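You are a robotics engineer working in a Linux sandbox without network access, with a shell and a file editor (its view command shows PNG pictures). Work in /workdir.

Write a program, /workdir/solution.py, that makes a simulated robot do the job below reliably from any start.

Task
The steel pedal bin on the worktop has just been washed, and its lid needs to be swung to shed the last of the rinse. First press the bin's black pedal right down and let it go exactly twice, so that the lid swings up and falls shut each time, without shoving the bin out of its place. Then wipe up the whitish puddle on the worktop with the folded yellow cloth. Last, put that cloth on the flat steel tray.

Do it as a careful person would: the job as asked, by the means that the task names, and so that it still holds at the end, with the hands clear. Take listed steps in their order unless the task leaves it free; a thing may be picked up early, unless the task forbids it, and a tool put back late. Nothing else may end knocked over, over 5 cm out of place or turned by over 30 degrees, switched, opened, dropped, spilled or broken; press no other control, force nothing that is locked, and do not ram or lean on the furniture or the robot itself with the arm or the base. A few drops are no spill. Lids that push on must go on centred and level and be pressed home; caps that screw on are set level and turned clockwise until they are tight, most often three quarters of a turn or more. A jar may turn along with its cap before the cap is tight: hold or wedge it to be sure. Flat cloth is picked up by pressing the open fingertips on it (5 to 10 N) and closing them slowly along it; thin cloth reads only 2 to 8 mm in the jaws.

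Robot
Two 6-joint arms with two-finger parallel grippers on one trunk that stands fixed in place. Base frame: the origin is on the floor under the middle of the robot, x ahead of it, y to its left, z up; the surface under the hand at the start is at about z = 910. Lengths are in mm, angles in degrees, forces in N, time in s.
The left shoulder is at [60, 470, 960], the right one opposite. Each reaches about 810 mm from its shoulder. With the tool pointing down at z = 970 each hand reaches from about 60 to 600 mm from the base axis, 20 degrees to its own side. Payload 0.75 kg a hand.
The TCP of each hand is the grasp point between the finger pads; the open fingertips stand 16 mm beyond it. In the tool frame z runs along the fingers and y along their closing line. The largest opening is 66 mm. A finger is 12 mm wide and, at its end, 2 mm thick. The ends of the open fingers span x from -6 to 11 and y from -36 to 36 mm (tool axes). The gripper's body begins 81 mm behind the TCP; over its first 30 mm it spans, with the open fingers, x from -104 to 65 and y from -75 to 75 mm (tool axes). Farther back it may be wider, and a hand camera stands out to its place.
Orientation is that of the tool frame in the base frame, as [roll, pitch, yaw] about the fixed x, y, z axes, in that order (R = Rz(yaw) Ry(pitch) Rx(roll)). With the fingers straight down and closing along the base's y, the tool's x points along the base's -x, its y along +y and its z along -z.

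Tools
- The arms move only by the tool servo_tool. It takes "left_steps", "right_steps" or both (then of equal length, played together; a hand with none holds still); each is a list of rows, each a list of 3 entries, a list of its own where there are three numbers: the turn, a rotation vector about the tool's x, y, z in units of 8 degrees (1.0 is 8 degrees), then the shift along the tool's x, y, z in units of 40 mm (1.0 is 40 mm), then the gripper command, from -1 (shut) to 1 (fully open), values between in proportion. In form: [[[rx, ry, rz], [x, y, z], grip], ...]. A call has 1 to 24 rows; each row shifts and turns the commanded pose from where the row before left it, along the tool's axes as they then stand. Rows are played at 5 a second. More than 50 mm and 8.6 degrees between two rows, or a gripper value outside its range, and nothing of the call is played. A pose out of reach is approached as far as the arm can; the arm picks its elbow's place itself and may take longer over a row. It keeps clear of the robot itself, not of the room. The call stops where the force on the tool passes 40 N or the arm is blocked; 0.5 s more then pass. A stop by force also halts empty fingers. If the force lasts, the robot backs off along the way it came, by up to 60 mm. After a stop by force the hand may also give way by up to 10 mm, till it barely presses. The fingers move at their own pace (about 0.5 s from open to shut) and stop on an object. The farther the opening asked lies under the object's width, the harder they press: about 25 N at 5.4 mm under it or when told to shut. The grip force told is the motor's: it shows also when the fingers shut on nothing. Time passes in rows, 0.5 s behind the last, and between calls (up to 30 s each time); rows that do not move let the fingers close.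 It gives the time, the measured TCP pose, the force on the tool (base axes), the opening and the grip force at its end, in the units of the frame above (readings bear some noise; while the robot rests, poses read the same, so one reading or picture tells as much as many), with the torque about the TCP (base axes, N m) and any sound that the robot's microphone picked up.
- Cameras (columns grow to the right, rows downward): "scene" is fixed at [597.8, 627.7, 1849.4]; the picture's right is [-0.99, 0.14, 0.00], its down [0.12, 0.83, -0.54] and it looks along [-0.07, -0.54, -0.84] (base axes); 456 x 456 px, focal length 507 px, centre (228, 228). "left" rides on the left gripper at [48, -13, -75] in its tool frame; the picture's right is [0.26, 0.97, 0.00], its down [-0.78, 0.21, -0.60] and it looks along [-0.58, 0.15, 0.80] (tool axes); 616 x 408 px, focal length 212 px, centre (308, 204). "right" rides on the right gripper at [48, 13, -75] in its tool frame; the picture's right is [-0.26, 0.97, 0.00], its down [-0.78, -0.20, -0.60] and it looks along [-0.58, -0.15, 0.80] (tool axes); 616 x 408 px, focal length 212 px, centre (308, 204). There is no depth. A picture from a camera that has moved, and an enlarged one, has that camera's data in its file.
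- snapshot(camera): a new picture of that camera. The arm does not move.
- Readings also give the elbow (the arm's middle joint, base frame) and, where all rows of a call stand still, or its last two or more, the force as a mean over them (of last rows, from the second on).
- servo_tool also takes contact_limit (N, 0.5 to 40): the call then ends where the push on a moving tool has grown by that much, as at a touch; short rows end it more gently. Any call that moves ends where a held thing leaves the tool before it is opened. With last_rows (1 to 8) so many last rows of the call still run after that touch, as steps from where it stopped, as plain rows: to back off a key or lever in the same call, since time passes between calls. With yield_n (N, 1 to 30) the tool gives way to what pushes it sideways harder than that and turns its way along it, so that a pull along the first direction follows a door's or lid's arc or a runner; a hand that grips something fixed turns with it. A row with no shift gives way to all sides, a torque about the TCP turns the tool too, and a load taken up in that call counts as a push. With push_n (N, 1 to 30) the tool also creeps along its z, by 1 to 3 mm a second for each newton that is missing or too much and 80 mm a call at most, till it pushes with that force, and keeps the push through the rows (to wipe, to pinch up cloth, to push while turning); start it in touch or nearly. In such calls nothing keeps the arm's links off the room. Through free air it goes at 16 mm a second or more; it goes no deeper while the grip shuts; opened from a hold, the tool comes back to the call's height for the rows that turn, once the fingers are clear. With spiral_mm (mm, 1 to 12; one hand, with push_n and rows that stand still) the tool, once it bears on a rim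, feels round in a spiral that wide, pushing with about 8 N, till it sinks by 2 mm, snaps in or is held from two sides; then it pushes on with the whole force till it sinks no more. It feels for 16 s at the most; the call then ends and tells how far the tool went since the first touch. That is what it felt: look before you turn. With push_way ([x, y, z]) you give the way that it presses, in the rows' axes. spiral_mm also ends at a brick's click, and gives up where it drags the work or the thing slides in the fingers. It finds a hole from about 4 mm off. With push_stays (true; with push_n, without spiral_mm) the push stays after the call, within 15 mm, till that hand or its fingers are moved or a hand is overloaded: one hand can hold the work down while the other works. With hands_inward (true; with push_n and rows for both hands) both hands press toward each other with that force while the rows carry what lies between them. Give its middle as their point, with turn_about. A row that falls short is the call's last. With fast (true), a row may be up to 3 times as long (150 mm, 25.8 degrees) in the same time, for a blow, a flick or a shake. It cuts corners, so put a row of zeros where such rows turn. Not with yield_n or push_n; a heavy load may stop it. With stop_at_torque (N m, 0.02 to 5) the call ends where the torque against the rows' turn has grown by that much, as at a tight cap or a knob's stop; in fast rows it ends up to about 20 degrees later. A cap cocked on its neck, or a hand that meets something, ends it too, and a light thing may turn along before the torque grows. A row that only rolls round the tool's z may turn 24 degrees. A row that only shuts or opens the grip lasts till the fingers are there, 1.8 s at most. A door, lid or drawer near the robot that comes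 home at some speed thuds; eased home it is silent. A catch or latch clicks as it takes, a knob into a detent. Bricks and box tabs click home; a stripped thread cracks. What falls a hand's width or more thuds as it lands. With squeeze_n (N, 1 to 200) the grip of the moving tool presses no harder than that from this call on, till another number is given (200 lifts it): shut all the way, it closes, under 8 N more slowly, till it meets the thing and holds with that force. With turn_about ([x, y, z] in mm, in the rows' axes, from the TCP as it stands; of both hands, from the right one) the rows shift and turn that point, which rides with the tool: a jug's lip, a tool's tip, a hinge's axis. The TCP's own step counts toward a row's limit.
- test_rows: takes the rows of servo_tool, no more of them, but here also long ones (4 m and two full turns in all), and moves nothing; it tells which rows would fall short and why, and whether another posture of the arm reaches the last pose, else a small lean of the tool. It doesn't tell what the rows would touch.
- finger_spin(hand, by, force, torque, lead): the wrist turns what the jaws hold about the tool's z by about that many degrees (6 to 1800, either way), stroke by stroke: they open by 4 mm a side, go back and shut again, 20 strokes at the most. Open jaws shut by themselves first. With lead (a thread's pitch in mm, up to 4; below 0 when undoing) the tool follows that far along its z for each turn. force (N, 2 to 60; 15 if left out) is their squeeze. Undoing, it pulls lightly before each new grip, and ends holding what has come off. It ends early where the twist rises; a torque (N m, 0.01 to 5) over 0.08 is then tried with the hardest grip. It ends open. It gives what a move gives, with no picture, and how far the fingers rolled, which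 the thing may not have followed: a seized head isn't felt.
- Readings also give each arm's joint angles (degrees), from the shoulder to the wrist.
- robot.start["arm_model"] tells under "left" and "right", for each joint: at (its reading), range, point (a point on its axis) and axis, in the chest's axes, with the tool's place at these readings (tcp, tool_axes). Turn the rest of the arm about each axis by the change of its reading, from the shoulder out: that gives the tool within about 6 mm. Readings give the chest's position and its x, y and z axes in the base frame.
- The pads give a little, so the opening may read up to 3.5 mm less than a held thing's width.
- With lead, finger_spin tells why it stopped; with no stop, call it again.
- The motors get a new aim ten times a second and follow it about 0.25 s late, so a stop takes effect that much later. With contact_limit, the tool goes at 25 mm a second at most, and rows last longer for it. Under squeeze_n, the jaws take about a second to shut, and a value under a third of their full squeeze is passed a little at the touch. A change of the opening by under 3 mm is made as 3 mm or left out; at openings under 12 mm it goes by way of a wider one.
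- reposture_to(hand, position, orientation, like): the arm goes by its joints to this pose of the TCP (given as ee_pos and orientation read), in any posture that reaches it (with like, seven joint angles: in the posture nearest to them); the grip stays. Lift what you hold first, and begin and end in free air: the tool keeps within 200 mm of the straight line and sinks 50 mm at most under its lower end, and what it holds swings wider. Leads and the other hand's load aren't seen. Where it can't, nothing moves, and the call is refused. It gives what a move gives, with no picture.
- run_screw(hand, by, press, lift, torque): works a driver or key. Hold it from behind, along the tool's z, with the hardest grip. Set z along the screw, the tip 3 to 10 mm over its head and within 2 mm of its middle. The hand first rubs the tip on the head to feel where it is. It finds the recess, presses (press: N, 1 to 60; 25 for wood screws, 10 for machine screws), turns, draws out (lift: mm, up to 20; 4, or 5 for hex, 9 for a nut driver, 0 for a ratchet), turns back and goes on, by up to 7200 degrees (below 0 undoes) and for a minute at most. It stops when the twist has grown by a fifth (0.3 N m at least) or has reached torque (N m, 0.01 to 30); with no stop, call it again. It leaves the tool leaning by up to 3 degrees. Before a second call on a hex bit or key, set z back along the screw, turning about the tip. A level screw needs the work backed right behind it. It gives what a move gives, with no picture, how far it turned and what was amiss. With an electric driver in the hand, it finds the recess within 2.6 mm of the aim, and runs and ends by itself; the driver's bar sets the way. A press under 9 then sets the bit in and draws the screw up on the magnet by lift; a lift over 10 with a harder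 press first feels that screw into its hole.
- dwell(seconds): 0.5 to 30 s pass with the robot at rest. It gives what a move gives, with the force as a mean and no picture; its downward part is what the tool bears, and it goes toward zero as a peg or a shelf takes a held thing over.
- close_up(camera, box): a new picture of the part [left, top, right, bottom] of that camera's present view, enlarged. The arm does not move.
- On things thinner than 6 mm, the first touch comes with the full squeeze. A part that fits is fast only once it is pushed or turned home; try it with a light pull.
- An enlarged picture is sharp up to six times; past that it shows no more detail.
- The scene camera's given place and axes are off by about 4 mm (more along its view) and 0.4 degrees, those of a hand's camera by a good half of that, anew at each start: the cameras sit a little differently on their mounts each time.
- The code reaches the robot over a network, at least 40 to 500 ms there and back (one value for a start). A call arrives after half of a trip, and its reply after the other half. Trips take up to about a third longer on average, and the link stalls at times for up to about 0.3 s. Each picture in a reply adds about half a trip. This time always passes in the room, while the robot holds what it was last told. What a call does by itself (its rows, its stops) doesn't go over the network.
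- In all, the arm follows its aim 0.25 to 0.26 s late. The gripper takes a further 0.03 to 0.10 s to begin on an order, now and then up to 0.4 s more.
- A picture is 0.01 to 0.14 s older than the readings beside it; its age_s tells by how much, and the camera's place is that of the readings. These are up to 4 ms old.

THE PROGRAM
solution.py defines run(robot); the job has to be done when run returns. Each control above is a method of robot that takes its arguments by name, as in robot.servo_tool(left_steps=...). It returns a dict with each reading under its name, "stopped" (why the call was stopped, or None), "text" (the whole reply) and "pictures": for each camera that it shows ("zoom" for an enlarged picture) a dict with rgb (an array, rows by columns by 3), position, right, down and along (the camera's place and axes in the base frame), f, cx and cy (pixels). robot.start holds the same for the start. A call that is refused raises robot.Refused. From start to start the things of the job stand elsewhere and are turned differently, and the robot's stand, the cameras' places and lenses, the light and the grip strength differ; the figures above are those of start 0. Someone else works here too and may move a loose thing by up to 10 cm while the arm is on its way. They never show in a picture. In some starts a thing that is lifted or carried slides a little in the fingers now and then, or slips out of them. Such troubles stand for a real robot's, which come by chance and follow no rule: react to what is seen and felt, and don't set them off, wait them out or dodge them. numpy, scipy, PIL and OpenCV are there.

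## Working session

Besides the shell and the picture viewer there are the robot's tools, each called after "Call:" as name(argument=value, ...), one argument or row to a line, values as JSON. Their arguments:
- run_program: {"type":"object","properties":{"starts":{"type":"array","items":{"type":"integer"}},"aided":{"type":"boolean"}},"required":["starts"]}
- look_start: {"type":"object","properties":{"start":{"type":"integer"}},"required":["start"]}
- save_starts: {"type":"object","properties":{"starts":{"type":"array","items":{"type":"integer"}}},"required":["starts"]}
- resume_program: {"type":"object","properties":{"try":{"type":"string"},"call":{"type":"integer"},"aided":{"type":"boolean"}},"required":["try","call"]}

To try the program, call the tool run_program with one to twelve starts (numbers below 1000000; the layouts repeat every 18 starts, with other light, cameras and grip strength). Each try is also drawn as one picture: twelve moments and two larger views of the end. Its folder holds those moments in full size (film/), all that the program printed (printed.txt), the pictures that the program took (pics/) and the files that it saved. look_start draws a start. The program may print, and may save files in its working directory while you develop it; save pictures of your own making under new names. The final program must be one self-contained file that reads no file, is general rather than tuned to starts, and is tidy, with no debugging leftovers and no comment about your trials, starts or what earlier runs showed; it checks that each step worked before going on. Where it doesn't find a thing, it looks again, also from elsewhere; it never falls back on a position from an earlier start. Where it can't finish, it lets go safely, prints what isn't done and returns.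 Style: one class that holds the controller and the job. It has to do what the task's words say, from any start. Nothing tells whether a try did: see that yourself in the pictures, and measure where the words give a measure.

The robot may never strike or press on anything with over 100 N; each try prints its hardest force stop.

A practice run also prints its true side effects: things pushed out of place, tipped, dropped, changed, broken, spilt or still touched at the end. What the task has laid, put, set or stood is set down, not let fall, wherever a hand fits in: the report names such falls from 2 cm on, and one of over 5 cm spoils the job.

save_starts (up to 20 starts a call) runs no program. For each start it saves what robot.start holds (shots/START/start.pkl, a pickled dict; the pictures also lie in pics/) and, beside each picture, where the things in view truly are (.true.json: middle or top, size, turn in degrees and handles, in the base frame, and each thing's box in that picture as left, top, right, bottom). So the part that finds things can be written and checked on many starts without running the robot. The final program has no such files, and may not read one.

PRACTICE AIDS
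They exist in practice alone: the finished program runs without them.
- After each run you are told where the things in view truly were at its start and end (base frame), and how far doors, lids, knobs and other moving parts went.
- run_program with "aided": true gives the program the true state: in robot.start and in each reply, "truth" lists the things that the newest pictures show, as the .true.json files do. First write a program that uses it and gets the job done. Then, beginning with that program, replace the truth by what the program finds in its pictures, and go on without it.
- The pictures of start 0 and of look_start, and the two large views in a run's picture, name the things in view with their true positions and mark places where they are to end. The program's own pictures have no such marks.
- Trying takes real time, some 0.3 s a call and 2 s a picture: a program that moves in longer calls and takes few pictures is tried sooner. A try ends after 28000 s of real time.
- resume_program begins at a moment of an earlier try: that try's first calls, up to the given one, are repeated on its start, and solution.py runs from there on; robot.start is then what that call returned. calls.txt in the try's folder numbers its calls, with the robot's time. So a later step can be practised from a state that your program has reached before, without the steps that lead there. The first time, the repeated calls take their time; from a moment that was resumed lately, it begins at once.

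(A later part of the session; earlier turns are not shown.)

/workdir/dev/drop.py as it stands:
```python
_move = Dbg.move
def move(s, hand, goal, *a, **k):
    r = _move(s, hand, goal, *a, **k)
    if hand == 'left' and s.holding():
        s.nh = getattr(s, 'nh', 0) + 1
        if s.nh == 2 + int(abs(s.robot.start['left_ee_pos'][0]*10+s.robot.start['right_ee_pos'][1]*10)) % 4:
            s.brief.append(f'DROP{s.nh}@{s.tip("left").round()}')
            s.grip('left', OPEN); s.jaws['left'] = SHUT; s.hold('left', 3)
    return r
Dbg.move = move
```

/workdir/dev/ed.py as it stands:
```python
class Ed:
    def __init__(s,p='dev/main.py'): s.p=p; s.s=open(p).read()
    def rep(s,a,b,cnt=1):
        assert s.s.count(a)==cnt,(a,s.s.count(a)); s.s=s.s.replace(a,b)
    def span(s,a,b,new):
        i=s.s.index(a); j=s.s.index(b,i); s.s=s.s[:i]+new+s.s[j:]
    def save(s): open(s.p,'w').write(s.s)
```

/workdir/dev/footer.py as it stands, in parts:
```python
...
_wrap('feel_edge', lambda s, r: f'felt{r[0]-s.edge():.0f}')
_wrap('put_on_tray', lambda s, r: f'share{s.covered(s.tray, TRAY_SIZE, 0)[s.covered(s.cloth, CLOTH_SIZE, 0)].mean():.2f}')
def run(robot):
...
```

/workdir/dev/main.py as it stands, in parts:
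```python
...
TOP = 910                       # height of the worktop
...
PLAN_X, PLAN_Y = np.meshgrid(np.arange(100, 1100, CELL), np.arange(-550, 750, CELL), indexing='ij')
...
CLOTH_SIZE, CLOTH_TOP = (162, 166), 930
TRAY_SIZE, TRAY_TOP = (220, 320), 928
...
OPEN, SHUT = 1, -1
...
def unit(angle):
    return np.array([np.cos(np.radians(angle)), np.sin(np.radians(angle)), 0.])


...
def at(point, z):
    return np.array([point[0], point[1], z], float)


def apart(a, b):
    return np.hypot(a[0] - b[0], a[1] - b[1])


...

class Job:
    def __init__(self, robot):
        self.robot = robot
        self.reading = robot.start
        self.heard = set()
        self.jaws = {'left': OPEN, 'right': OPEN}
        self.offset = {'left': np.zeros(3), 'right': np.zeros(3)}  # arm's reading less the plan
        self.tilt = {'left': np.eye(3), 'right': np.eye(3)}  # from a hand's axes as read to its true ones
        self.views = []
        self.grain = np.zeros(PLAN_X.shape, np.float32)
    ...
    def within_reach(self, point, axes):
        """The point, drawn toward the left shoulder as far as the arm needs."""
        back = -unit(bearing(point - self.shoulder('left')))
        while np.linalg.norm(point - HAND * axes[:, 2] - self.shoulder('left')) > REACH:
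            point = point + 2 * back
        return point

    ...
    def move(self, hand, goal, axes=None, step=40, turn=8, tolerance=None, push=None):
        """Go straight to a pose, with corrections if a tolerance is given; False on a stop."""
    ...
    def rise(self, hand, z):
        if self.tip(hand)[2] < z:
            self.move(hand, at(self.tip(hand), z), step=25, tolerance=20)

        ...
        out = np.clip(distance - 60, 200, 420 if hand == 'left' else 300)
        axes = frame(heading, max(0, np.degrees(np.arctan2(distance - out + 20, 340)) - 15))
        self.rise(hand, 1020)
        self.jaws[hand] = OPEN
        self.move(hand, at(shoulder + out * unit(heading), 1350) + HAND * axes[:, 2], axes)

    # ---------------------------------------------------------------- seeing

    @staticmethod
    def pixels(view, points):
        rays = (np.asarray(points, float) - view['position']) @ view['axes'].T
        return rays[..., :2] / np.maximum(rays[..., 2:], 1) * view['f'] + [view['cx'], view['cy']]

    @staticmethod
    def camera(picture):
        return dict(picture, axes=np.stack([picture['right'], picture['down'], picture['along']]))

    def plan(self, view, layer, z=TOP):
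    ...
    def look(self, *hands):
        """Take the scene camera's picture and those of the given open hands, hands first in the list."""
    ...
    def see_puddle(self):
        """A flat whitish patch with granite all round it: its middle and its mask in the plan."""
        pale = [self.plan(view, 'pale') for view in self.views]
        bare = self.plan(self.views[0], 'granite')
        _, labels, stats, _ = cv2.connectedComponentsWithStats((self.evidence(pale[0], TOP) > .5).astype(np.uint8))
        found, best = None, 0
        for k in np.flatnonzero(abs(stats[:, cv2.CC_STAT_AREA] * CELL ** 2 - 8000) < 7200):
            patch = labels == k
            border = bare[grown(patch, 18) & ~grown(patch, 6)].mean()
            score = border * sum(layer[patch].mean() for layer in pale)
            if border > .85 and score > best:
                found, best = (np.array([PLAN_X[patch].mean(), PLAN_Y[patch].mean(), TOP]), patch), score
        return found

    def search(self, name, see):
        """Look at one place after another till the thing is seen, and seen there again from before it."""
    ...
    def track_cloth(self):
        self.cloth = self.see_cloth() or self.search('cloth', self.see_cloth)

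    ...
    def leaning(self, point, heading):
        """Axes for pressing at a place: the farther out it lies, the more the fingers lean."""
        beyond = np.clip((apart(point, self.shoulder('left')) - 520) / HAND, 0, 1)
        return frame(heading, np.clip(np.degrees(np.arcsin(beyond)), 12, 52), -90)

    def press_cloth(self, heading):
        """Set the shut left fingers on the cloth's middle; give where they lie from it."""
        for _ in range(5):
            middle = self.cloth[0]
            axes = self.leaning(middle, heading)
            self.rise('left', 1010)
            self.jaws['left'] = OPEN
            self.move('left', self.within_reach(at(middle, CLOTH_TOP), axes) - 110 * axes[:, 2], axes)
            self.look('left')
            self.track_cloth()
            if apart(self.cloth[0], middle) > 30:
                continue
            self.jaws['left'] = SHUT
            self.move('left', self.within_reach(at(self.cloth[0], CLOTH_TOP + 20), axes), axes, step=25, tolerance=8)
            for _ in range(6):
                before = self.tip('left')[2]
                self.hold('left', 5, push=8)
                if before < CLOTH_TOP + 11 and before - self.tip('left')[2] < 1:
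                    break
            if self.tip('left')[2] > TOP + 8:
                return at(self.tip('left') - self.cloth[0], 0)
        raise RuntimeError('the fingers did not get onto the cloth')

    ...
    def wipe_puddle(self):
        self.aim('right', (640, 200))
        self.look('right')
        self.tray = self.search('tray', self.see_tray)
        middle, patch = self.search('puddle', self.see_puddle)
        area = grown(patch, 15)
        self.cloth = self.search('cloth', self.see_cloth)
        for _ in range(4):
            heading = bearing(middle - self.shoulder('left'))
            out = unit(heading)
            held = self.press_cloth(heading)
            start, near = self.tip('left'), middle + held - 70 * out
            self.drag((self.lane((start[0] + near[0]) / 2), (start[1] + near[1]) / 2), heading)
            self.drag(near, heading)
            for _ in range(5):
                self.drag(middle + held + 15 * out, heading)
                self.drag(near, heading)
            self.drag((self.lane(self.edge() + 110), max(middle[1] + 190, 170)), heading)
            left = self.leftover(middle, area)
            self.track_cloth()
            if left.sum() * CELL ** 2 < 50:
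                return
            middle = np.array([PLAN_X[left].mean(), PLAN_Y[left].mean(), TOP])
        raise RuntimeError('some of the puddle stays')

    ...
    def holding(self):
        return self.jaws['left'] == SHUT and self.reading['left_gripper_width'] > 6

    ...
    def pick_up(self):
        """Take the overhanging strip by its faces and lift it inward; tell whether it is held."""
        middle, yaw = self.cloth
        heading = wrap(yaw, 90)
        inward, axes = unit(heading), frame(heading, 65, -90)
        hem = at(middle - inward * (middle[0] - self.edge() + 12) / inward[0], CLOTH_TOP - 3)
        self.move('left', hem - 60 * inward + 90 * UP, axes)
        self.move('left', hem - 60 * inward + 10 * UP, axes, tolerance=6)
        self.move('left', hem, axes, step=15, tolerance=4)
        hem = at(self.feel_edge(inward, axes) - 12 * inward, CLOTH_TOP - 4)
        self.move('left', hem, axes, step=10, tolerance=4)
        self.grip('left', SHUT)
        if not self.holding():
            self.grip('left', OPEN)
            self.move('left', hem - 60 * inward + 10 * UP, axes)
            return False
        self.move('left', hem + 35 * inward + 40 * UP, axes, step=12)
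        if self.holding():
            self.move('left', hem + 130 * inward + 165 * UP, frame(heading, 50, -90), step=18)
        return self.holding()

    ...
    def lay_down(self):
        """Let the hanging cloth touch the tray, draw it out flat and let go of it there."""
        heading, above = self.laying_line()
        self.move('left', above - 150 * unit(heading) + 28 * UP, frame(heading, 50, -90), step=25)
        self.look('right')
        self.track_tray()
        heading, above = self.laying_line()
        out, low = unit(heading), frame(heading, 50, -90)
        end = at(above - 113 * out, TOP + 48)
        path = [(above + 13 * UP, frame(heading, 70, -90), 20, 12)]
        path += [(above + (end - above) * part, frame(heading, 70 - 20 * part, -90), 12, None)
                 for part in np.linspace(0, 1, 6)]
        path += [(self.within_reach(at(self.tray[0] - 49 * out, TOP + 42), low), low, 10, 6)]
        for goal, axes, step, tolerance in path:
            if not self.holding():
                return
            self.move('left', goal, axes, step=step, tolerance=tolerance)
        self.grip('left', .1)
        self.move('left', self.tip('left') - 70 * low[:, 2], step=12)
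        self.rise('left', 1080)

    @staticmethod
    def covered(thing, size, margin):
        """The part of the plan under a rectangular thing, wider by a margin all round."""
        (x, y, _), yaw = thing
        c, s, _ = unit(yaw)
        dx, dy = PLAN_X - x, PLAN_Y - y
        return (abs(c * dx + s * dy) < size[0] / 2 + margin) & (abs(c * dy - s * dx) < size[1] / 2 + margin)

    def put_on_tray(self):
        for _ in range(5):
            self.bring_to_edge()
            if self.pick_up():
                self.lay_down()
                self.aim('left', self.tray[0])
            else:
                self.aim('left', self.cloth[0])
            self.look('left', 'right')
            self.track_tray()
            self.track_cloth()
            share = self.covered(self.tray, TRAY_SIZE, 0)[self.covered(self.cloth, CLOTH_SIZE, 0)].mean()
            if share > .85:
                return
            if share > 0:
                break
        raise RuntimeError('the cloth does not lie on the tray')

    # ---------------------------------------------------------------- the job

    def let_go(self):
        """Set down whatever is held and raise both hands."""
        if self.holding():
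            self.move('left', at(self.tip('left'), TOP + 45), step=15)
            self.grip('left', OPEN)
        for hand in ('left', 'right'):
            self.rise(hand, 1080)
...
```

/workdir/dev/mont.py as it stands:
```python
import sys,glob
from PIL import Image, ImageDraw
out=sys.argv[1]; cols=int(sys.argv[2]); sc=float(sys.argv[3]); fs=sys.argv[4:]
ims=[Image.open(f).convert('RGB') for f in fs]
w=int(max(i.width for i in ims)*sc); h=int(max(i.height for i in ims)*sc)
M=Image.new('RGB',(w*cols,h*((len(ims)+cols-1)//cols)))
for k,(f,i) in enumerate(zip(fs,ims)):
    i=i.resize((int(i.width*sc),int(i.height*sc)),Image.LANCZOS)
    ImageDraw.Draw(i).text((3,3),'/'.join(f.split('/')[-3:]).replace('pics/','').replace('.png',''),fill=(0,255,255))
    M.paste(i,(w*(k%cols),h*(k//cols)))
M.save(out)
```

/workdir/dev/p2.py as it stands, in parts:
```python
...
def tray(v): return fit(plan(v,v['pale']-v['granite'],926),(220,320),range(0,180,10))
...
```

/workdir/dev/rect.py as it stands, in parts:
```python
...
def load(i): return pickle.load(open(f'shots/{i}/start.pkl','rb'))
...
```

Call:
run_program(
  starts=[102,103,104,105,106,107,108,109],
)

```text
start 102: the program ran to its end; ended at 247 s after 175 calls; force stops 0; side effects: none; picture: runs/025_start102/film.png
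truly, at the start (base frame, mm): pedal middle [550.0, -150.0, 949.0], turned to -0.0 degrees (shut 0.0, open 6.0); folded cleaning cloth middle [372.0, 419.0, 920.0], turned -109.0 degrees; steel serving tray middle [775.0, 397.0, 919.0], turned 95.0 degrees
truly, at the end (base frame, mm): pedal middle [550.0, -150.0, 949.0], turned to -0.0 degrees (shut 0.0, open 6.0); folded cleaning cloth middle [772.0, 390.0, 924.0], turned -88.0 degrees; steel serving tray middle [775.0, 397.0, 919.0], turned 95.0 degrees; rubbing alcohol bottle cap middle [760.0, 603.0, 1103.0], turned -95.0 degrees; rubbing alcohol bottle middle [760.0, 603.0, 1009.0], turned -95.0 degrees; pedal bin lid middle [699.0, -150.0, 1273.0], turned to -0.0 degrees (shut 0.0, open 94.0); pedal bin middle [700.0, -150.0, 1082.0], turned -90.0 degrees
truly, parts that move: pedal turns from 0 (shut) to 6 (open) degrees: -0 at the start, -0 to 6.5 on the way, -0 at the end; pedal bin lid turns from 0 (shut) to 94 (open) degrees: -0 at the start, -0 to 41 on the way, -0 at the end
Done: the lid swung twice, the puddle is wiped up and the cloth lies on the tray.
tread:ct tread:ct press931 left0 press931 press930 over36/-6 felt12 DROP2@[ 370.  165. 1094.] w0 press931 over31/-0 felt14 w21 share1.00 looks19 t246

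start 103: the program ran to its end; ended at 164 s after 129 calls; force stops 0; side effects: none; picture: runs/025_start103/film.png
truly, at the start (base frame, mm): pedal middle [550.0, -100.0, 949.0], turned to -0.0 degrees (shut 0.0, open 6.0); folded cleaning cloth middle [376.0, 260.0, 920.0], turned -41.0 degrees; steel serving tray middle [777.0, 293.0, 919.0], turned 21.0 degrees; microwave door middle [527.0, -864.0, 1064.0], turned to 0.0 degrees (shut 0.0, open 100.0); cutlery drawer middle [553.0, -726.0, 757.0], slid to 0.0 (shut 0.0, open 360.0)
truly, at the end (base frame, mm): pedal middle [550.0, -100.0, 949.0], turned to -0.0 degrees (shut 0.0, open 6.0); folded cleaning cloth middle [743.0, 312.0, 935.0], turned 11.0 degrees; steel serving tray middle [777.0, 293.0, 919.0], turned 21.0 degrees; rubbing alcohol bottle cap middle [760.0, 560.0, 1103.0], turned -95.0 degrees; rubbing alcohol bottle middle [760.0, 560.0, 1009.0], turned -95.0 degrees; pedal bin lid middle [699.0, -100.0, 1273.0], turned to -0.0 degrees (shut 0.0, open 94.0); pedal bin middle [700.0, -100.0, 1082.0], turned -90.0 degrees
truly, parts that move: pedal turns from 0 (shut) to 6 (open) degrees: -0 at the start, -0 to 6.5 on the way, -0 at the end; microwave door turns from 0 (shut) to 100 (open) degrees: 0 at the start, 0 to 0 on the way, 0 at the end; cutlery drawer slides from 0 (shut) to 360 (open) mm: 0 at the start, 0 to 0 on the way, 0 at the end; pedal bin lid turns from 0 (shut) to 94 (open) degrees: -0 at the start, -0 to 38.2 on the way, -0 at the end
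Done: the lid swung twice, the puddle is wiped up and the cloth lies on the tray.
tread:ct tread:ct press931 left0 press931 press931 over34/0 felt6 w22 DROP5@[ 776.  320. 1066.] share1.00 looks17 t164

start 104: the program ran to its end; ended at 190 s after 125 calls; force stops 0; side effects: spare rag was dropped, not set down; folded cleaning cloth was let fall 14 cm into its place; picture: runs/025_start104/film.png
truly, at the start (base frame, mm): pedal middle [550.0, -250.0, 949.0], turned to -0.0 degrees (shut 0.0, open 6.0); folded cleaning cloth middle [346.0, 251.0, 920.0], turned 97.0 degrees; steel serving tray middle [707.0, 206.0, 919.0], turned 122.0 degrees; microwave door middle [527.0, -1014.0, 1064.0], turned to 0.0 degrees (shut 0.0, open 100.0); cutlery drawer middle [552.0, -876.0, 757.0], slid to 0.0 (shut 0.0, open 360.0); towel drawer middle [453.0, 300.0, 757.0], slid to 0.0 (shut 0.0, open 360.0)
truly, at the end (base frame, mm): pedal middle [550.0, -250.0, 949.0], turned to -0.0 degrees (shut 0.0, open 6.0); folded cleaning cloth middle [561.0, 288.0, 930.0], turned 39.0 degrees; steel serving tray middle [707.0, 206.0, 919.0], turned 122.0 degrees; rubbing alcohol bottle cap middle [760.0, 462.0, 1103.0], turned -95.0 degrees; rubbing alcohol bottle middle [760.0, 462.0, 1009.0], turned -95.0 degrees; pedal bin lid middle [699.0, -250.0, 1273.0], turned to -0.0 degrees (shut 0.0, open 94.0); pedal bin middle [700.0, -250.0, 1082.0], turned -90.0 degrees
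truly, parts that move: pedal turns from 0 (shut) to 6 (open) degrees: -0 at the start, -0 to 6.5 on the way, -0 at the end; microwave door turns from 0 (shut) to 100 (open) degrees: 0 at the start, 0 to 0 on the way, 0 at the end; cutlery drawer slides from 0 (shut) to 360 (open) mm: 0 at the start, 0 to 0 on the way, 0 at the end; towel drawer slides from 0 (shut) to 360 (open) mm: 0 at the start, 0 to 0 on the way, 0 at the end; pedal bin lid turns from 0 (shut) to 94 (open) degrees: -0 at the start, -0 to 46.7 on the way, -0 at the end
Not done, as the cloth does not lie on the tray: put the cloth on the tray
tread:ct tread:ct press929 left0 press930 over35/9 felt5 w21 DROP3@[ 609.  294. 1100.] looks17 t188

start 105: the program ran to its end; ended at 183 s after 139 calls; force stops 0; side effects: spare rag was dropped, not set down; folded cleaning cloth was let fall 9 cm into its place; picture: runs/025_start105/film.png
truly, at the start (base frame, mm): pedal middle [550.0, -150.0, 949.0], turned to -0.0 degrees (shut 0.0, open 6.0); folded cleaning cloth middle [329.0, 342.0, 920.0], turned -105.0 degrees; steel serving tray middle [649.0, 326.0, 919.0], turned 170.0 degrees; microwave door middle [527.0, -914.0, 1064.0], turned to 0.0 degrees (shut 0.0, open 100.0); cutlery drawer middle [553.0, -776.0, 757.0], slid to 0.0 (shut 0.0, open 360.0)
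truly, at the end (base frame, mm): pedal middle [550.0, -150.0, 949.0], turned to -0.0 degrees (shut 0.0, open 6.0); folded cleaning cloth middle [729.0, 315.0, 932.0], turned -99.0 degrees; steel serving tray middle [649.0, 326.0, 919.0], turned 170.0 degrees; rubbing alcohol bottle cap middle [760.0, 556.0, 1103.0], turned -95.0 degrees; rubbing alcohol bottle middle [760.0, 556.0, 1009.0], turned -95.0 degrees; pedal bin lid middle [699.0, -150.0, 1273.0], turned to -0.0 degrees (shut 0.0, open 94.0); pedal bin middle [700.0, -150.0, 1082.0], turned -90.0 degrees
truly, parts that move: pedal turns from 0 (shut) to 6 (open) degrees: -0 at the start, -0 to 6.5 on the way, -0 at the end; microwave door turns from 0 (shut) to 100 (open) degrees: 0 at the start, 0 to 0 on the way, 0 at the end; cutlery drawer slides from 0 (shut) to 360 (open) mm: 0 at the start, 0 to 0 on the way, 0 at the end; towel drawer slides from 0 (shut) to 360 (open) mm: 0 at the start, 0 to 0 on the way, 0 at the end; pedal bin lid turns from 0 (shut) to 94 (open) degrees: -0 at the start, -0 to 42 on the way, -0 at the end; gadget drawer slides from 0 (shut) to 360 (open) mm: 0 at the start, 0 to 0 on the way, 0 at the end
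Not done, as the cloth does not lie on the tray: put the cloth on the tray
tread:ct tread:ct press932 left0 press933 press932 over32/-5 felt20 w22 DROP5@[ 719.  307. 1070.] looks18 t182

start 106: the program ran to its end; ended at 234 s after 181 calls; force stops 0; side effects: none; picture: runs/025_start106/film.png
truly, at the start (base frame, mm): pedal middle [550.0, -150.0, 949.0], turned to -0.0 degrees (shut 0.0, open 6.0); folded cleaning cloth middle [461.0, 230.0, 920.0], turned 152.0 degrees; steel serving tray middle [792.0, 289.0, 919.0], turned -162.0 degrees; microwave door middle [527.0, -914.0, 1064.0], turned to 0.0 degrees (shut 0.0, open 100.0); cutlery drawer middle [553.0, -776.0, 757.0], slid to 0.0 (shut 0.0, open 360.0)
truly, at the end (base frame, mm): pedal middle [550.0, -150.0, 949.0], turned to -0.0 degrees (shut 0.0, open 6.0); folded cleaning cloth middle [772.0, 277.0, 931.0], turned -176.0 degrees; steel serving tray middle [792.0, 289.0, 919.0], turned -162.0 degrees; rubbing alcohol bottle cap middle [760.0, 540.0, 1103.0], turned -95.0 degrees; rubbing alcohol bottle middle [760.0, 540.0, 1009.0], turned -95.0 degrees; pedal bin lid middle [699.0, -150.0, 1273.0], turned to -0.0 degrees (shut 0.0, open 94.0); pedal bin middle [700.0, -150.0, 1082.0], turned -90.0 degrees
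truly, parts that move: pedal turns from 0 (shut) to 6 (open) degrees: -0 at the start, -0 to 6.5 on the way, -0 at the end; microwave door turns from 0 (shut) to 100 (open) degrees: 0 at the start, 0 to 0 on the way, 0 at the end; cutlery drawer slides from 0 (shut) to 360 (open) mm: 0 at the start, 0 to 0 on the way, 0 at the end; pedal bin lid turns from 0 (shut) to 94 (open) degrees: -0 at the start, -0 to 42.5 on the way, -0 at the end
Done: the lid swung twice, the puddle is wiped up and the cloth lies on the tray.
tread:ct tread:ct press930 left0 press931 press931 over33/-5 felt20 w20 DROP3@[ 624.  285. 1089.] press930 over40/-8 felt18 w20 share1.00 looks20 t233

start 107: the program ran to its end; ended at 165 s after 117 calls; force stops 0; side effects: spare rag was dropped, not set down; folded cleaning cloth was let fall 8 cm into its place; picture: runs/025_start107/film.png
truly, at the start (base frame, mm): pedal middle [550.0, -200.0, 949.0], turned to -0.0 degrees (shut 0.0, open 6.0); folded cleaning cloth middle [407.0, 271.0, 920.0], turned -107.0 degrees; steel serving tray middle [736.0, 291.0, 919.0], turned -92.0 degrees; microwave door middle [527.0, -964.0, 1064.0], turned to 0.0 degrees (shut 0.0, open 100.0); cutlery drawer middle [553.0, -826.0, 757.0], slid to 0.0 (shut 0.0, open 360.0); towel drawer middle [453.0, 350.0, 757.0], slid to 0.0 (shut 0.0, open 360.0)
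truly, at the end (base frame, mm): pedal middle [550.0, -200.0, 949.0], turned to -0.0 degrees (shut 0.0, open 6.0); folded cleaning cloth middle [770.0, 296.0, 924.0], turned -89.0 degrees; steel serving tray middle [736.0, 291.0, 919.0], turned -92.0 degrees; rubbing alcohol bottle cap middle [760.0, 504.0, 1103.0], turned -95.0 degrees; rubbing alcohol bottle middle [760.0, 504.0, 1009.0], turned -95.0 degrees; pedal bin lid middle [699.0, -200.0, 1273.0], turned to -0.0 degrees (shut 0.0, open 94.0); pedal bin middle [700.0, -200.0, 1082.0], turned -90.0 degrees
truly, parts that move: pedal turns from 0 (shut) to 6 (open) degrees: -0 at the start, -0 to 6.5 on the way, -0 at the end; microwave door turns from 0 (shut) to 100 (open) degrees: 0 at the start, 0 to 0 on the way, 0 at the end; cutlery drawer slides from 0 (shut) to 360 (open) mm: 0 at the start, 0 to 0 on the way, 0 at the end; towel drawer slides from 0 (shut) to 360 (open) mm: 0 at the start, 0 to 0 on the way, 0 at the end; pedal bin lid turns from 0 (shut) to 94 (open) degrees: -0 at the start, -0 to 43.4 on the way, -0 at the end
Done: the lid swung twice, the puddle is wiped up and the cloth lies on the tray.
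tread:ct tread:ct press930 left0 press931 over38/-11 felt16 w21 DROP5@[ 782.  289. 1051.] share1.00 looks14 t164

start 108: the program ran to its end; ended at 153 s after 113 calls; force stops 0; side effects: spare rag was dropped, not set down; folded cleaning cloth was let fall 10 cm into its place; picture: runs/025_start108/film.png
truly, at the start (base frame, mm): pedal middle [550.0, -150.0, 949.0], turned to -0.0 degrees (shut 0.0, open 6.0); folded cleaning cloth middle [476.0, 197.0, 920.0], turned -95.0 degrees; steel serving tray middle [747.0, 191.0, 919.0], turned -169.0 degrees; microwave door middle [527.0, -914.0, 1064.0], turned to 0.0 degrees (shut 0.0, open 100.0); cutlery drawer middle [553.0, -776.0, 757.0], slid to 0.0 (shut 0.0, open 360.0)
truly, at the end (base frame, mm): pedal middle [550.0, -150.0, 949.0], turned to -0.0 degrees (shut 0.0, open 6.0); folded cleaning cloth middle [738.0, 215.0, 924.0], turned -78.0 degrees; steel serving tray middle [747.0, 191.0, 919.0], turned -169.0 degrees; pedal bin lid middle [699.0, -150.0, 1273.0], turned to -0.0 degrees (shut 0.0, open 94.0); rubbing alcohol bottle cap middle [851.0, 460.0, 1103.0], turned -95.0 degrees; rubbing alcohol bottle middle [851.0, 460.0, 1009.0], turned -95.0 degrees; pedal bin middle [700.0, -150.0, 1082.0], turned -90.0 degrees
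truly, parts that move: pedal turns from 0 (shut) to 6 (open) degrees: -0 at the start, -0 to 6.5 on the way, -0 at the end; microwave door turns from 0 (shut) to 100 (open) degrees: 0 at the start, 0 to 0 on the way, 0 at the end; cutlery drawer slides from 0 (shut) to 360 (open) mm: 0 at the start, 0 to 0 on the way, 0 at the end; pedal bin lid turns from 0 (shut) to 94 (open) degrees: -0 at the start, -0 to 41.9 on the way, -0 at the end
Done: the lid swung twice, the puddle is wiped up and the cloth lies on the tray.
tread:ct tread:ct press932 left0 press932 over31/-4 felt13 w21 DROP4@[ 756.  219. 1073.] share1.00 looks14 t152

start 109: the program ran to its end; ended at 198 s after 136 calls; force stops 0; side effects: none; picture: runs/025_start109/film.png
truly, at the start (base frame, mm): pedal middle [550.0, -150.0, 949.0], turned to -0.0 degrees (shut 0.0, open 6.0); folded cleaning cloth middle [403.0, 472.0, 920.0], turned 57.0 degrees; steel serving tray middle [725.0, 248.0, 919.0], turned 175.0 degrees
truly, at the end (base frame, mm): pedal middle [550.0, -150.0, 949.0], turned to -0.0 degrees (shut 0.0, open 6.0); folded cleaning cloth middle [784.0, 235.0, 941.0], turned 87.0 degrees; steel serving tray middle [725.0, 248.0, 919.0], turned 175.0 degrees; rubbing alcohol bottle cap middle [760.0, 582.0, 1103.0], turned -95.0 degrees; pedal bin lid middle [699.0, -150.0, 1273.0], turned to -0.0 degrees (shut 0.0, open 94.0); rubbing alcohol bottle middle [760.0, 582.0, 1009.0], turned -95.0 degrees; pedal bin middle [700.0, -150.0, 1082.0], turned -90.0 degrees
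truly, parts that move: pedal turns from 0 (shut) to 6 (open) degrees: -0 at the start, -0 to 6.5 on the way, -0 at the end; towel drawer slides from 0 (shut) to 360 (open) mm: 0 at the start, 0 to 0 on the way, 0 at the end; pedal bin lid turns from 0 (shut) to 94 (open) degrees: -0 at the start, -0 to 45.1 on the way, -0 at the end
Not done, as the cloth does not lie on the tray: put the cloth on the tray
tread:ct tread:ct press929 left0 press928 press929 over37/-2 felt14 w21 DROP5@[ 776.  252. 1060.] looks18 t197
```

```bash
cd /workdir && python dev/mont.py t.png 3 0.8 $(for k in 103 104 105 106 109 107; do ls runs/025_start$k/pics/*left.png | tail -1; done)
```

```text
(no output)
```

View /workdir/t.png

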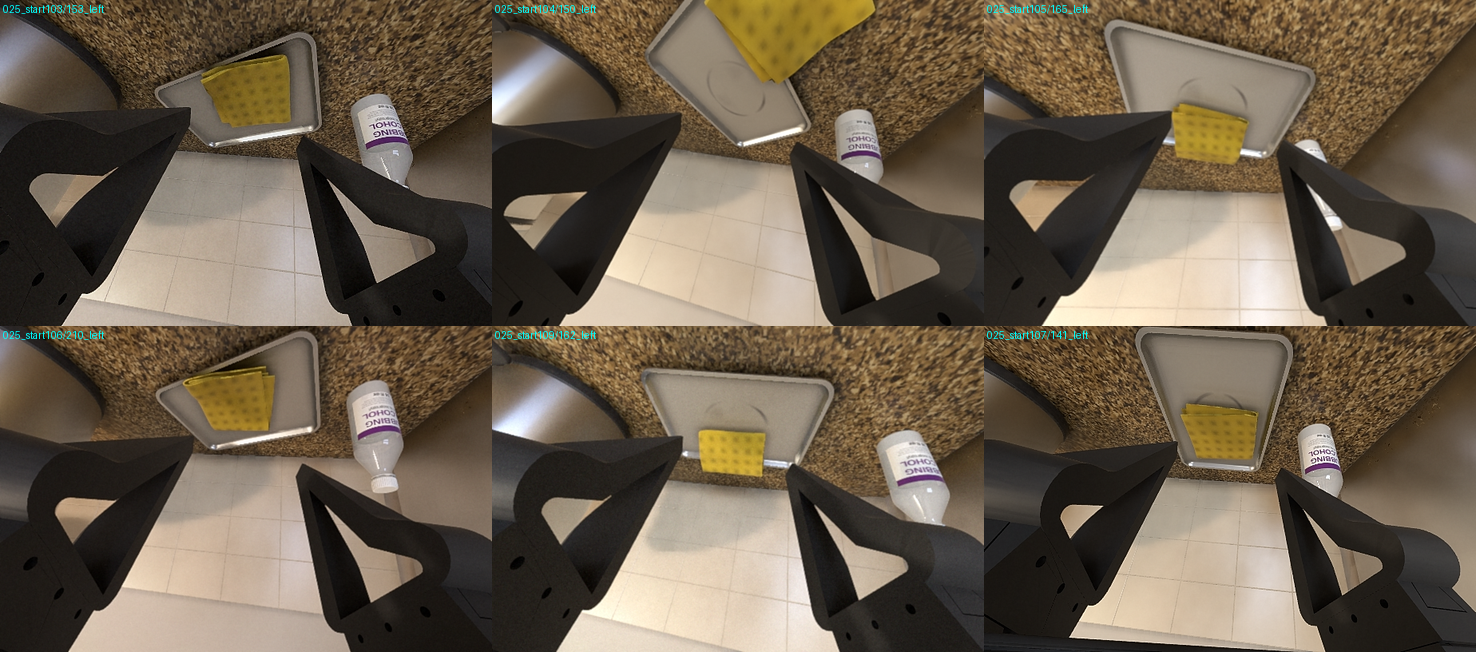

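```bash
cd /workdir && python - <<'E'
import glob,re,json,numpy as np
def truth(k):
    for f in glob.glob(f'shots/{k%18}/pics/*scene*.true.json'):
        T=json.load(open(f)); T=T if isinstance(T,list) else T.get('things',T)
        return {t['name']:t for t in T}
for d in sorted(glob.glob('runs/0*')):
    try: L=open(d+'/log.txt').read()
    except: continue
    k=int(d.split('start')[1]); T=truth(k)
    m=re.search(r'> press_cloth.*?fit \(162, 166\) \[\s*([-\d.]+)\s+([-\d.]+)',L,re.S)
    if m: print(d[5:], (np.array([float(m[1]),float(m[2])])-T['folded cleaning cloth']['centre'][:2]).round(), end=' | ')
E
```

```text
019_start100 [1. 0.] | 020_start101 [-14.  12.] | 020_start102 [ 4. -2.] | 020_start103 [0. 4.] | 020_start104 [-5.  3.] | 020_start105 [  4. -11.] | 020_start114 [  5. -34.] | 021_start106 [0. 0.] | 021_start107 [-4. -1.] | 021_start108 [4. 6.] | 021_start109 [6. 0.] | 021_start110 [5. 2.] | 021_start111 [ 2. -1.] | 021_start112 [-5. 12.] | 021_start113 [-5.  6.] | 021_start115 [-3. -9.] | 021_start116 [-1. 13.] | 021_start117 [ 1. -1.] | 021_start119 [ 7. 10.] | 024_start112 [-4. 13.] | 024_start119 [ 7. 10.] | 024_start120 [ 8. 14.] | 024_start121 [ 8. 12.] | 024_start122 [-1.  9.] | 024_start123 [  4. -11.] | 025_start102 [4. 1.] | 025_start103 [0. 3.] | 025_start104 [-7.  2.] | 025_start105 [  4. -12.] | 025_start106 [ 0. -1.] | 025_start107 [-4.  0.] | 025_start108 [4. 6.] | 025_start109 [6. 0.] | 
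```

```bash
cd /workdir && grep -n -E "fit \(162|press_cloth|look" runs/020_start114/log.txt | head -24; python - <<'E'
import json,glob
f=glob.glob('shots/6/pics/*scene*.true.json')[0]; print(open(f).read()[:900])
E
```

```text
3:t4 look 0 ('right',) [array([-6., 23.])] edge 295.0
6:t7 look 1 ('right',) [array([-7., 14.])] edge 295.0
35:t41 look 2 ('right',) [array([-10.,  24.])] edge 295.0
38:t44 look 3 ('left',) [array([ 0., 26.])] edge 295.0
44:t47 look 4 ('left',) [array([-1., 30.])] edge 295.0
49:t49 look 5 ('left',) [array([-5., 25.])] edge 295.0
54:t52 look 6 ('left',) [array([ 0., 30.])] edge 295.0
59:t55 look 7 ('left',) [array([-2., 39.])] edge 295.0
64:t59 look 8 ('left',) [array([-5., 22.])] edge 295.0
69:t61 look 9 ('left',) [array([-4., 23.])] edge 297.5
73:t61   fit (162, 166) [395. 181.] 24 0.92
75:t63 look 10 ('left',) [array([-5., 29.])] edge 297.5
76:t63   fit (162, 166) [398. 183.] 22 0.99
77:t63 > press_cloth
79:t68 look 11 ('left',) [array([ 1., 30.])] edge 297.5
80:t68   fit (162, 166) [396. 182.] 24 0.95
86:t76 < press_cloth press931
103:t107 look 12 ('left', 'right') [array([-4., 24.]), array([-10.,  24.])] edge 297.5
105:t107   fit (162, 166) [428. 136.] 17 1.07
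107:t107 > press_cloth
109:t111 look 13 ('left',) [array([-2., 26.])] edge 297.5
110:t111   fit (162, 166) [431. 143.] 7 1.08
115:t118 < press_cloth press931
121:t126 look 14 ('left',) [array([-6., 27.])] edge 295.0
{"time_s": 0.0, "things": [{"name": "pedal", "centre": [600.0, -300.0, 949.0], "handles": [[597.0, -300.0, 954.0]], "moves": "turns", "axis": [0.0, -1.0, 0.0], "pivot": [845.0, -300.0, 946.0], "now": -0.0, "shut_open": [0.0, 6.0], "box": [318, 225, 350, 256]}, {"name": "folded cleaning cloth", "centre": [391.0, 216.0, 920.0], "size": [161.0, 168.0, 20.0], "yaw": 24.0, "tilt": 0, "foot_top_z": [909.0, 931.0], "box": [167, 129, 233, 171]}, {"name": "steel serving tray", "centre": [726.0, 161.0, 919.0], "size": [220.0, 320.0, 18.0], "yaw": -24.0, "tilt": 0, "foot_top_z": [910.0, 928.0], "box": [266, 109, 341, 172]}, {"name": "microwave door", "centre": [578.0, -1063.0, 1064.0], "moves": "turns", "axis": [0.0, 0.0, -1.0], "pivot": [575.0, -842.0, 910.0], "now": 0.0, "shut_open": [0.0, 100.0]}, {"name": "towel drawer", "centre": [503.0, 250.0, 757.0], "handles": [[295.0, 250.0, 772.0]], "move
```

```bash
cd /workdir && python - <<'E'
import sys; sys.path.insert(0,'dev')
from ed import Ed
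e=Ed()
# helpers to module level
e.span("    @staticmethod\n    def covered(","    def put_on_tray(","")
e.rep("""class Job:
""",'''def covered(thing, size, margin=0):
    """The part of the plan under a rectangular thing, wider by a margin all round."""
    (x, y, _), yaw = thing
    c, s, _ = unit(yaw)
    dx, dy = PLAN_X - x, PLAN_Y - y
    return (abs(c * dx + s * dy) < size[0] / 2 + margin) & (abs(c * dy - s * dx) < size[1] / 2 + margin)


def centre(mask):
    return np.array([PLAN_X[mask].mean(), PLAN_Y[mask].mean(), TOP])


class Job:
''')
e.rep("(np.array([PLAN_X[patch].mean(), PLAN_Y[patch].mean(), TOP]), patch), score","(centre(patch), patch), score")
e.rep("middle = np.array([PLAN_X[left].mean(), PLAN_Y[left].mean(), TOP])","middle = centre(left)")
e.span("    def press_cloth(","            for _ in range(6):\n                before",'''    def pressing_spot(self):
        """The middle of that part of the cloth which lies clear of the tray."""
        cloth = covered(self.cloth, CLOTH_SIZE)
        clear = cloth & ~covered(self.tray, TRAY_SIZE, 15)
        if clear.sum() < .25 * cloth.sum() or centre(clear)[0] > self.tray[0][0]:
            raise RuntimeError('the cloth lies across the rim of the tray')
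        return centre(clear)

    def press_cloth(self, heading):
        """Set the shut left fingers on the cloth; give where they lie from its middle."""
        for _ in range(5):
            spot = self.pressing_spot()
            axes = self.leaning(spot, heading)
            self.rise('left', 1010)
            self.jaws['left'] = OPEN
            self.move('left', self.within_reach(at(spot, CLOTH_TOP), axes) - 110 * axes[:, 2], axes)
            self.look('left')
            self.track_cloth()
            expected, spot = spot, self.pressing_spot()
            if apart(spot, expected) > 30:
                continue
            self.jaws['left'] = SHUT
            self.move('left', self.within_reach(at(spot, CLOTH_TOP + 20), axes), axes, step=25, tolerance=8)
''')
e.rep("""            if not self.holding():
                return
            self.move('left', goal, axes, step=step, tolerance=tolerance)
""","""            self.move('left', goal, axes, step=step, tolerance=tolerance)
            if not self.holding():
                print('The cloth slipped out of the fingers.')
                return
""")
e.rep("self.tray[0] - 49 * out","self.tray[0] - 45 * out")
e.span("            share = self.covered","    # ---------------------------------------------------------------- the job","""            if covered(self.tray, TRAY_SIZE)[covered(self.cloth, CLOTH_SIZE)].mean() > .85:
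                return
        raise RuntimeError('the cloth does not lie on the tray')

""")
e.save()
f=Ed('dev/footer.py')
f.rep("s.covered(s.tray, TRAY_SIZE, 0)[s.covered(s.cloth, CLOTH_SIZE, 0)]","covered(s.tray, TRAY_SIZE)[covered(s.cloth, CLOTH_SIZE)]")
f.save()
E
sed -n '/onto the tray/,/- the job/p' dev/main.py
```

```text
    # ---------------------------------------------------------------- onto the tray

    def bring_to_edge(self):
        """Slide the cloth, turned square, until a strip of it stands out over the front edge."""
        for attempt in range(6):
            middle, yaw = self.cloth
            x = self.edge() + CLOTH_SIZE[1] / 2 - OVERHANG
            twist = -wrap(yaw, 90)
            if abs(twist) < 10 + attempt and abs(middle[0] - x) < 8 and 60 < middle[1] < 210:
                return
            heading = -50 - twist / 2
            held = self.press_cloth(heading)
            goal = np.array([x, 170 if abs(middle[1] - 100) < 35 else 100, TOP])
            self.drag(goal + held, heading - wrap(self.cloth[1], 90), tolerance=5)
            self.aim('left', goal)
            self.look('left')
            self.track_cloth()
        raise RuntimeError('the cloth could not be brought to the edge')

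    def holding(self):
        return self.jaws['left'] == SHUT and self.reading['left_gripper_width'] > 6

    def feel_edge(self, inward, axes):
        """Creep inward till the lower finger just touches the worktop's front face; give that place."""
        self.move('left', self.tip('left') + 4 * inward, axes)  # takes up the joints' friction
        for _ in range(11):
            before = self.tip('left')
            self.move('left', before + 4 * inward, axes)
            if (self.tip('left') - before) @ inward < 1.5:
                break
        return self.tip('left')

    def pick_up(self):
        """Take the overhanging strip by its faces and lift it inward; tell whether it is held."""
        middle, yaw = self.cloth
        heading = wrap(yaw, 90)
        inward, axes = unit(heading), frame(heading, 65, -90)
        hem = at(middle - inward * (middle[0] - self.edge() + 12) / inward[0], CLOTH_TOP - 3)
        self.move('left', hem - 60 * inward + 90 * UP, axes)
        self.move('left', hem - 60 * inward + 10 * UP, axes, tolerance=6)
        self.move('left', hem, axes, step=15, tolerance=4)
        hem = at(self.feel_edge(inward, axes) - 12 * inward, CLOTH_TOP - 4)
        self.move('left', hem, axes, step=10, tolerance=4)
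        self.grip('left', SHUT)
        if not self.holding():
            self.grip('left', OPEN)
            self.move('left', hem - 60 * inward + 10 * UP, axes)
            return False
        self.move('left', hem + 35 * inward + 40 * UP, axes, step=12)
        if self.holding():
            self.move('left', hem + 130 * inward + 165 * UP, frame(heading, 50, -90), step=18)
        return self.holding()

    def laying_line(self):
        """The heading in which to lay the cloth, and where its held hem starts to sink."""
        middle, yaw = self.tray
        radial = bearing(middle - self.shoulder('left'))
        heading = radial + np.clip(wrap(yaw - radial, 90), -25, 25)
        return heading, self.within_reach(at(middle + 64 * unit(heading), TOP + 152), frame(heading, 70, -90))

    def lay_down(self):
        """Let the hanging cloth touch the tray, draw it out flat and let go of it there."""
        heading, above = self.laying_line()
        self.move('left', above - 150 * unit(heading) + 28 * UP, frame(heading, 50, -90), step=25)
        self.look('right')
        self.track_tray()
        heading, above = self.laying_line()
        out, low = unit(heading), frame(heading, 50, -90)
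        end = at(above - 113 * out, TOP + 48)
        path = [(above + 13 * UP, frame(heading, 70, -90), 20, 12)]
        path += [(above + (end - above) * part, frame(heading, 70 - 20 * part, -90), 12, None)
                 for part in np.linspace(0, 1, 6)]
        path += [(self.within_reach(at(self.tray[0] - 45 * out, TOP + 42), low), low, 10, 6)]
        for goal, axes, step, tolerance in path:
            self.move('left', goal, axes, step=step, tolerance=tolerance)
            if not self.holding():
                print('The cloth slipped out of the fingers.')
                return
        self.grip('left', .1)
        self.move('left', self.tip('left') - 70 * low[:, 2], step=12)
        self.rise('left', 1080)

    def put_on_tray(self):
        for _ in range(5):
            self.bring_to_edge()
            if self.pick_up():
                self.lay_down()
                self.aim('left', self.tray[0])
            else:
                self.aim('left', self.cloth[0])
            self.look('left', 'right')
            self.track_tray()
            self.track_cloth()
            if covered(self.tray, TRAY_SIZE)[covered(self.cloth, CLOTH_SIZE)].mean() > .85:
                return
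        raise RuntimeError('the cloth does not lie on the tray')

    # ---------------------------------------------------------------- the job
```

```bash
cd /workdir && sed -i 's/if s.nh == 2 + .*:/if s.nh == 3:/' dev/drop.py && cat dev/main.py dev/footer.py dev/drop.py > solution.py
```

```text
(no output)
```

Call:
run_program(
  starts=[104,105,107,108,109],
)

```text
start 104: the program ran to its end; ended at 303 s after 197 calls; force stops 0; side effects: none; picture: runs/026_start104/film.png
truly, at the start (base frame, mm): pedal middle [550.0, -250.0, 949.0], turned to -0.0 degrees (shut 0.0, open 6.0); folded cleaning cloth middle [346.0, 251.0, 920.0], turned 97.0 degrees; steel serving tray middle [707.0, 206.0, 919.0], turned 122.0 degrees; microwave door middle [527.0, -1014.0, 1064.0], turned to 0.0 degrees (shut 0.0, open 100.0); cutlery drawer middle [552.0, -876.0, 757.0], slid to 0.0 (shut 0.0, open 360.0); towel drawer middle [453.0, 300.0, 757.0], slid to 0.0 (shut 0.0, open 360.0)
truly, at the end (base frame, mm): pedal middle [550.0, -250.0, 949.0], turned to -0.0 degrees (shut 0.0, open 6.0); folded cleaning cloth middle [707.0, 202.0, 924.0], turned -50.0 degrees; steel serving tray middle [707.0, 205.0, 919.0], turned 122.0 degrees; rubbing alcohol bottle cap middle [760.0, 462.0, 1103.0], turned -95.0 degrees; rubbing alcohol bottle middle [760.0, 462.0, 1009.0], turned -95.0 degrees; pedal bin lid middle [699.0, -250.0, 1273.0], turned to -0.0 degrees (shut 0.0, open 94.0); pedal bin middle [700.0, -250.0, 1082.0], turned -90.0 degrees
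truly, parts that move: pedal turns from 0 (shut) to 6 (open) degrees: -0 at the start, -0 to 6.5 on the way, -0 at the end; microwave door turns from 0 (shut) to 100 (open) degrees: 0 at the start, 0 to 0 on the way, 0 at the end; cutlery drawer slides from 0 (shut) to 360 (open) mm: 0 at the start, 0 to 0 on the way, 0 at the end; towel drawer slides from 0 (shut) to 360 (open) mm: 0 at the start, 0 to 0 on the way, 0 at the end; pedal bin lid turns from 0 (shut) to 94 (open) degrees: -0 at the start, -0 to 48.2 on the way, -0 at the end
The cloth slipped out of the fingers.
Done: the lid swung twice, the puddle is wiped up and the cloth lies on the tray.
tread:ct tread:ct press929 left0 press929 over35/6 felt4 w21 DROP3@[ 609.  291. 1096.] press929 press930 press930 over30/3 felt5 w22 share1.00 looks25 t301

start 105: the program ran to its end; ended at 256 s after 191 calls; force stops 0; side effects: none; picture: runs/026_start105/film.png
truly, at the start (base frame, mm): pedal middle [550.0, -150.0, 949.0], turned to -0.0 degrees (shut 0.0, open 6.0); folded cleaning cloth middle [329.0, 342.0, 920.0], turned -105.0 degrees; steel serving tray middle [649.0, 326.0, 919.0], turned 170.0 degrees; microwave door middle [527.0, -914.0, 1064.0], turned to 0.0 degrees (shut 0.0, open 100.0); cutlery drawer middle [553.0, -776.0, 757.0], slid to 0.0 (shut 0.0, open 360.0)
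truly, at the end (base frame, mm): pedal middle [550.0, -150.0, 949.0], turned to -0.0 degrees (shut 0.0, open 6.0); folded cleaning cloth middle [651.0, 344.0, 924.0], turned -95.0 degrees; steel serving tray middle [649.0, 326.0, 919.0], turned 170.0 degrees; rubbing alcohol bottle cap middle [760.0, 556.0, 1103.0], turned -95.0 degrees; pedal bin lid middle [699.0, -150.0, 1273.0], turned to -0.0 degrees (shut 0.0, open 94.0); rubbing alcohol bottle middle [760.0, 556.0, 1009.0], turned -95.0 degrees; pedal bin middle [700.0, -150.0, 1082.0], turned -90.0 degrees
truly, parts that move: pedal turns from 0 (shut) to 6 (open) degrees: -0 at the start, -0 to 6.5 on the way, -0 at the end; microwave door turns from 0 (shut) to 100 (open) degrees: 0 at the start, 0 to 0 on the way, 0 at the end; cutlery drawer slides from 0 (shut) to 360 (open) mm: 0 at the start, 0 to 0 on the way, 0 at the end; towel drawer slides from 0 (shut) to 360 (open) mm: 0 at the start, 0 to 0 on the way, 0 at the end; pedal bin lid turns from 0 (shut) to 94 (open) degrees: -0 at the start, -0 to 41.5 on the way, -0 at the end; gadget drawer slides from 0 (shut) to 360 (open) mm: 0 at the start, 0 to 0 on the way, 0 at the end
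The cloth slipped out of the fingers.
Done: the lid swung twice, the puddle is wiped up and the cloth lies on the tray.
tread:ct tread:ct press932 left0 press933 over32/-6 felt21 w20 DROP3@[ 569.  335. 1088.] press932 press932 over34/-3 felt21 w20 share1.00 looks22 t256

start 107: the program ran to its end; ended at 165 s after 116 calls; force stops 0; side effects: spare rag was dropped, not set down; folded cleaning cloth was let fall 12 cm into its place; picture: runs/026_start107/film.png
truly, at the start (base frame, mm): pedal middle [550.0, -200.0, 949.0], turned to -0.0 degrees (shut 0.0, open 6.0); folded cleaning cloth middle [407.0, 271.0, 920.0], turned -107.0 degrees; steel serving tray middle [736.0, 291.0, 919.0], turned -92.0 degrees; microwave door middle [527.0, -964.0, 1064.0], turned to 0.0 degrees (shut 0.0, open 100.0); cutlery drawer middle [553.0, -826.0, 757.0], slid to 0.0 (shut 0.0, open 360.0); towel drawer middle [453.0, 350.0, 757.0], slid to 0.0 (shut 0.0, open 360.0)
truly, at the end (base frame, mm): pedal middle [550.0, -200.0, 949.0], turned to -0.0 degrees (shut 0.0, open 6.0); folded cleaning cloth middle [602.0, 313.0, 929.0], turned -93.0 degrees; steel serving tray middle [736.0, 291.0, 919.0], turned -92.0 degrees; rubbing alcohol bottle cap middle [760.0, 504.0, 1103.0], turned -95.0 degrees; rubbing alcohol bottle middle [760.0, 504.0, 1009.0], turned -95.0 degrees; pedal bin lid middle [699.0, -200.0, 1273.0], turned to -0.0 degrees (shut 0.0, open 94.0); pedal bin middle [700.0, -200.0, 1082.0], turned -90.0 degrees
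truly, parts that move: pedal turns from 0 (shut) to 6 (open) degrees: -0 at the start, -0 to 6.5 on the way, -0 at the end; microwave door turns from 0 (shut) to 100 (open) degrees: 0 at the start, 0 to 0 on the way, 0 at the end; cutlery drawer slides from 0 (shut) to 360 (open) mm: 0 at the start, 0 to 0 on the way, 0 at the end; towel drawer slides from 0 (shut) to 360 (open) mm: 0 at the start, 0 to 0 on the way, 0 at the end; pedal bin lid turns from 0 (shut) to 94 (open) degrees: -0 at the start, -0 to 43.6 on the way, -0 at the end
The cloth slipped out of the fingers.
Not done, as the cloth lies across the rim of the tray: put the cloth on the tray
tread:ct tread:ct press931 left0 press931 over38/-10 felt16 w21 DROP3@[ 627.  297. 1085.] looks14 t164

start 108: the program ran to its end; ended at 220 s after 161 calls; force stops 0; side effects: none; picture: runs/026_start108/film.png
truly, at the start (base frame, mm): pedal middle [550.0, -150.0, 949.0], turned to -0.0 degrees (shut 0.0, open 6.0); folded cleaning cloth middle [476.0, 197.0, 920.0], turned -95.0 degrees; steel serving tray middle [747.0, 191.0, 919.0], turned -169.0 degrees; microwave door middle [527.0, -914.0, 1064.0], turned to 0.0 degrees (shut 0.0, open 100.0); cutlery drawer middle [553.0, -776.0, 757.0], slid to 0.0 (shut 0.0, open 360.0)
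truly, at the end (base frame, mm): pedal middle [550.0, -150.0, 949.0], turned to -0.0 degrees (shut 0.0, open 6.0); folded cleaning cloth middle [750.0, 189.0, 941.0], turned -93.0 degrees; steel serving tray middle [716.0, 176.0, 919.0], turned -166.0 degrees; pedal bin lid middle [699.0, -150.0, 1273.0], turned to -0.0 degrees (shut 0.0, open 94.0); rubbing alcohol bottle cap middle [851.0, 460.0, 1103.0], turned -95.0 degrees; rubbing alcohol bottle middle [851.0, 460.0, 1009.0], turned -95.0 degrees; pedal bin middle [700.0, -150.0, 1082.0], turned -90.0 degrees
truly, parts that move: pedal turns from 0 (shut) to 6 (open) degrees: -0 at the start, -0 to 6.5 on the way, -0 at the end; microwave door turns from 0 (shut) to 100 (open) degrees: 0 at the start, 0 to 0 on the way, 0 at the end; cutlery drawer slides from 0 (shut) to 360 (open) mm: 0 at the start, 0 to 0 on the way, 0 at the end; pedal bin lid turns from 0 (shut) to 94 (open) degrees: -0 at the start, -0 to 42 on the way, -0 at the end
The cloth slipped out of the fingers.
Done: the lid swung twice, the puddle is wiped up and the cloth lies on the tray.
tread:ct tread:ct press932 left0 press932 over33/-5 felt13 w21 DROP3@[ 600.  216. 1095.] press932 over42/-11 felt12 w20 share0.90 looks18 t219

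start 109: the program ran to its end; ended at 274 s after 188 calls; force stops 0; side effects: none; picture: runs/026_start109/film.png
truly, at the start (base frame, mm): pedal middle [550.0, -150.0, 949.0], turned to -0.0 degrees (shut 0.0, open 6.0); folded cleaning cloth middle [403.0, 472.0, 920.0], turned 57.0 degrees; steel serving tray middle [725.0, 248.0, 919.0], turned 175.0 degrees
truly, at the end (base frame, mm): pedal middle [550.0, -150.0, 949.0], turned to -0.0 degrees (shut 0.0, open 6.0); folded cleaning cloth middle [732.0, 244.0, 924.0], turned -5.0 degrees; steel serving tray middle [725.0, 248.0, 919.0], turned 175.0 degrees; rubbing alcohol bottle cap middle [760.0, 582.0, 1103.0], turned -95.0 degrees; pedal bin lid middle [699.0, -150.0, 1273.0], turned to -0.0 degrees (shut 0.0, open 94.0); rubbing alcohol bottle middle [760.0, 582.0, 1009.0], turned -95.0 degrees; pedal bin middle [700.0, -150.0, 1082.0], turned -90.0 degrees
truly, parts that move: pedal turns from 0 (shut) to 6 (open) degrees: -0 at the start, -0 to 6.5 on the way, -0 at the end; towel drawer slides from 0 (shut) to 360 (open) mm: 0 at the start, 0 to 0 on the way, 0 at the end; pedal bin lid turns from 0 (shut) to 94 (open) degrees: -0 at the start, -0 to 44.9 on the way, -0 at the end
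The cloth slipped out of the fingers.
Done: the lid swung twice, the puddle is wiped up and the cloth lies on the tray.
tread:ct tread:ct press929 left0 press930 over34/9 felt14 w21 DROP3@[ 618.  270. 1098.] press928 press929 over32/8 felt15 w22 share1.00 looks22 t272
```

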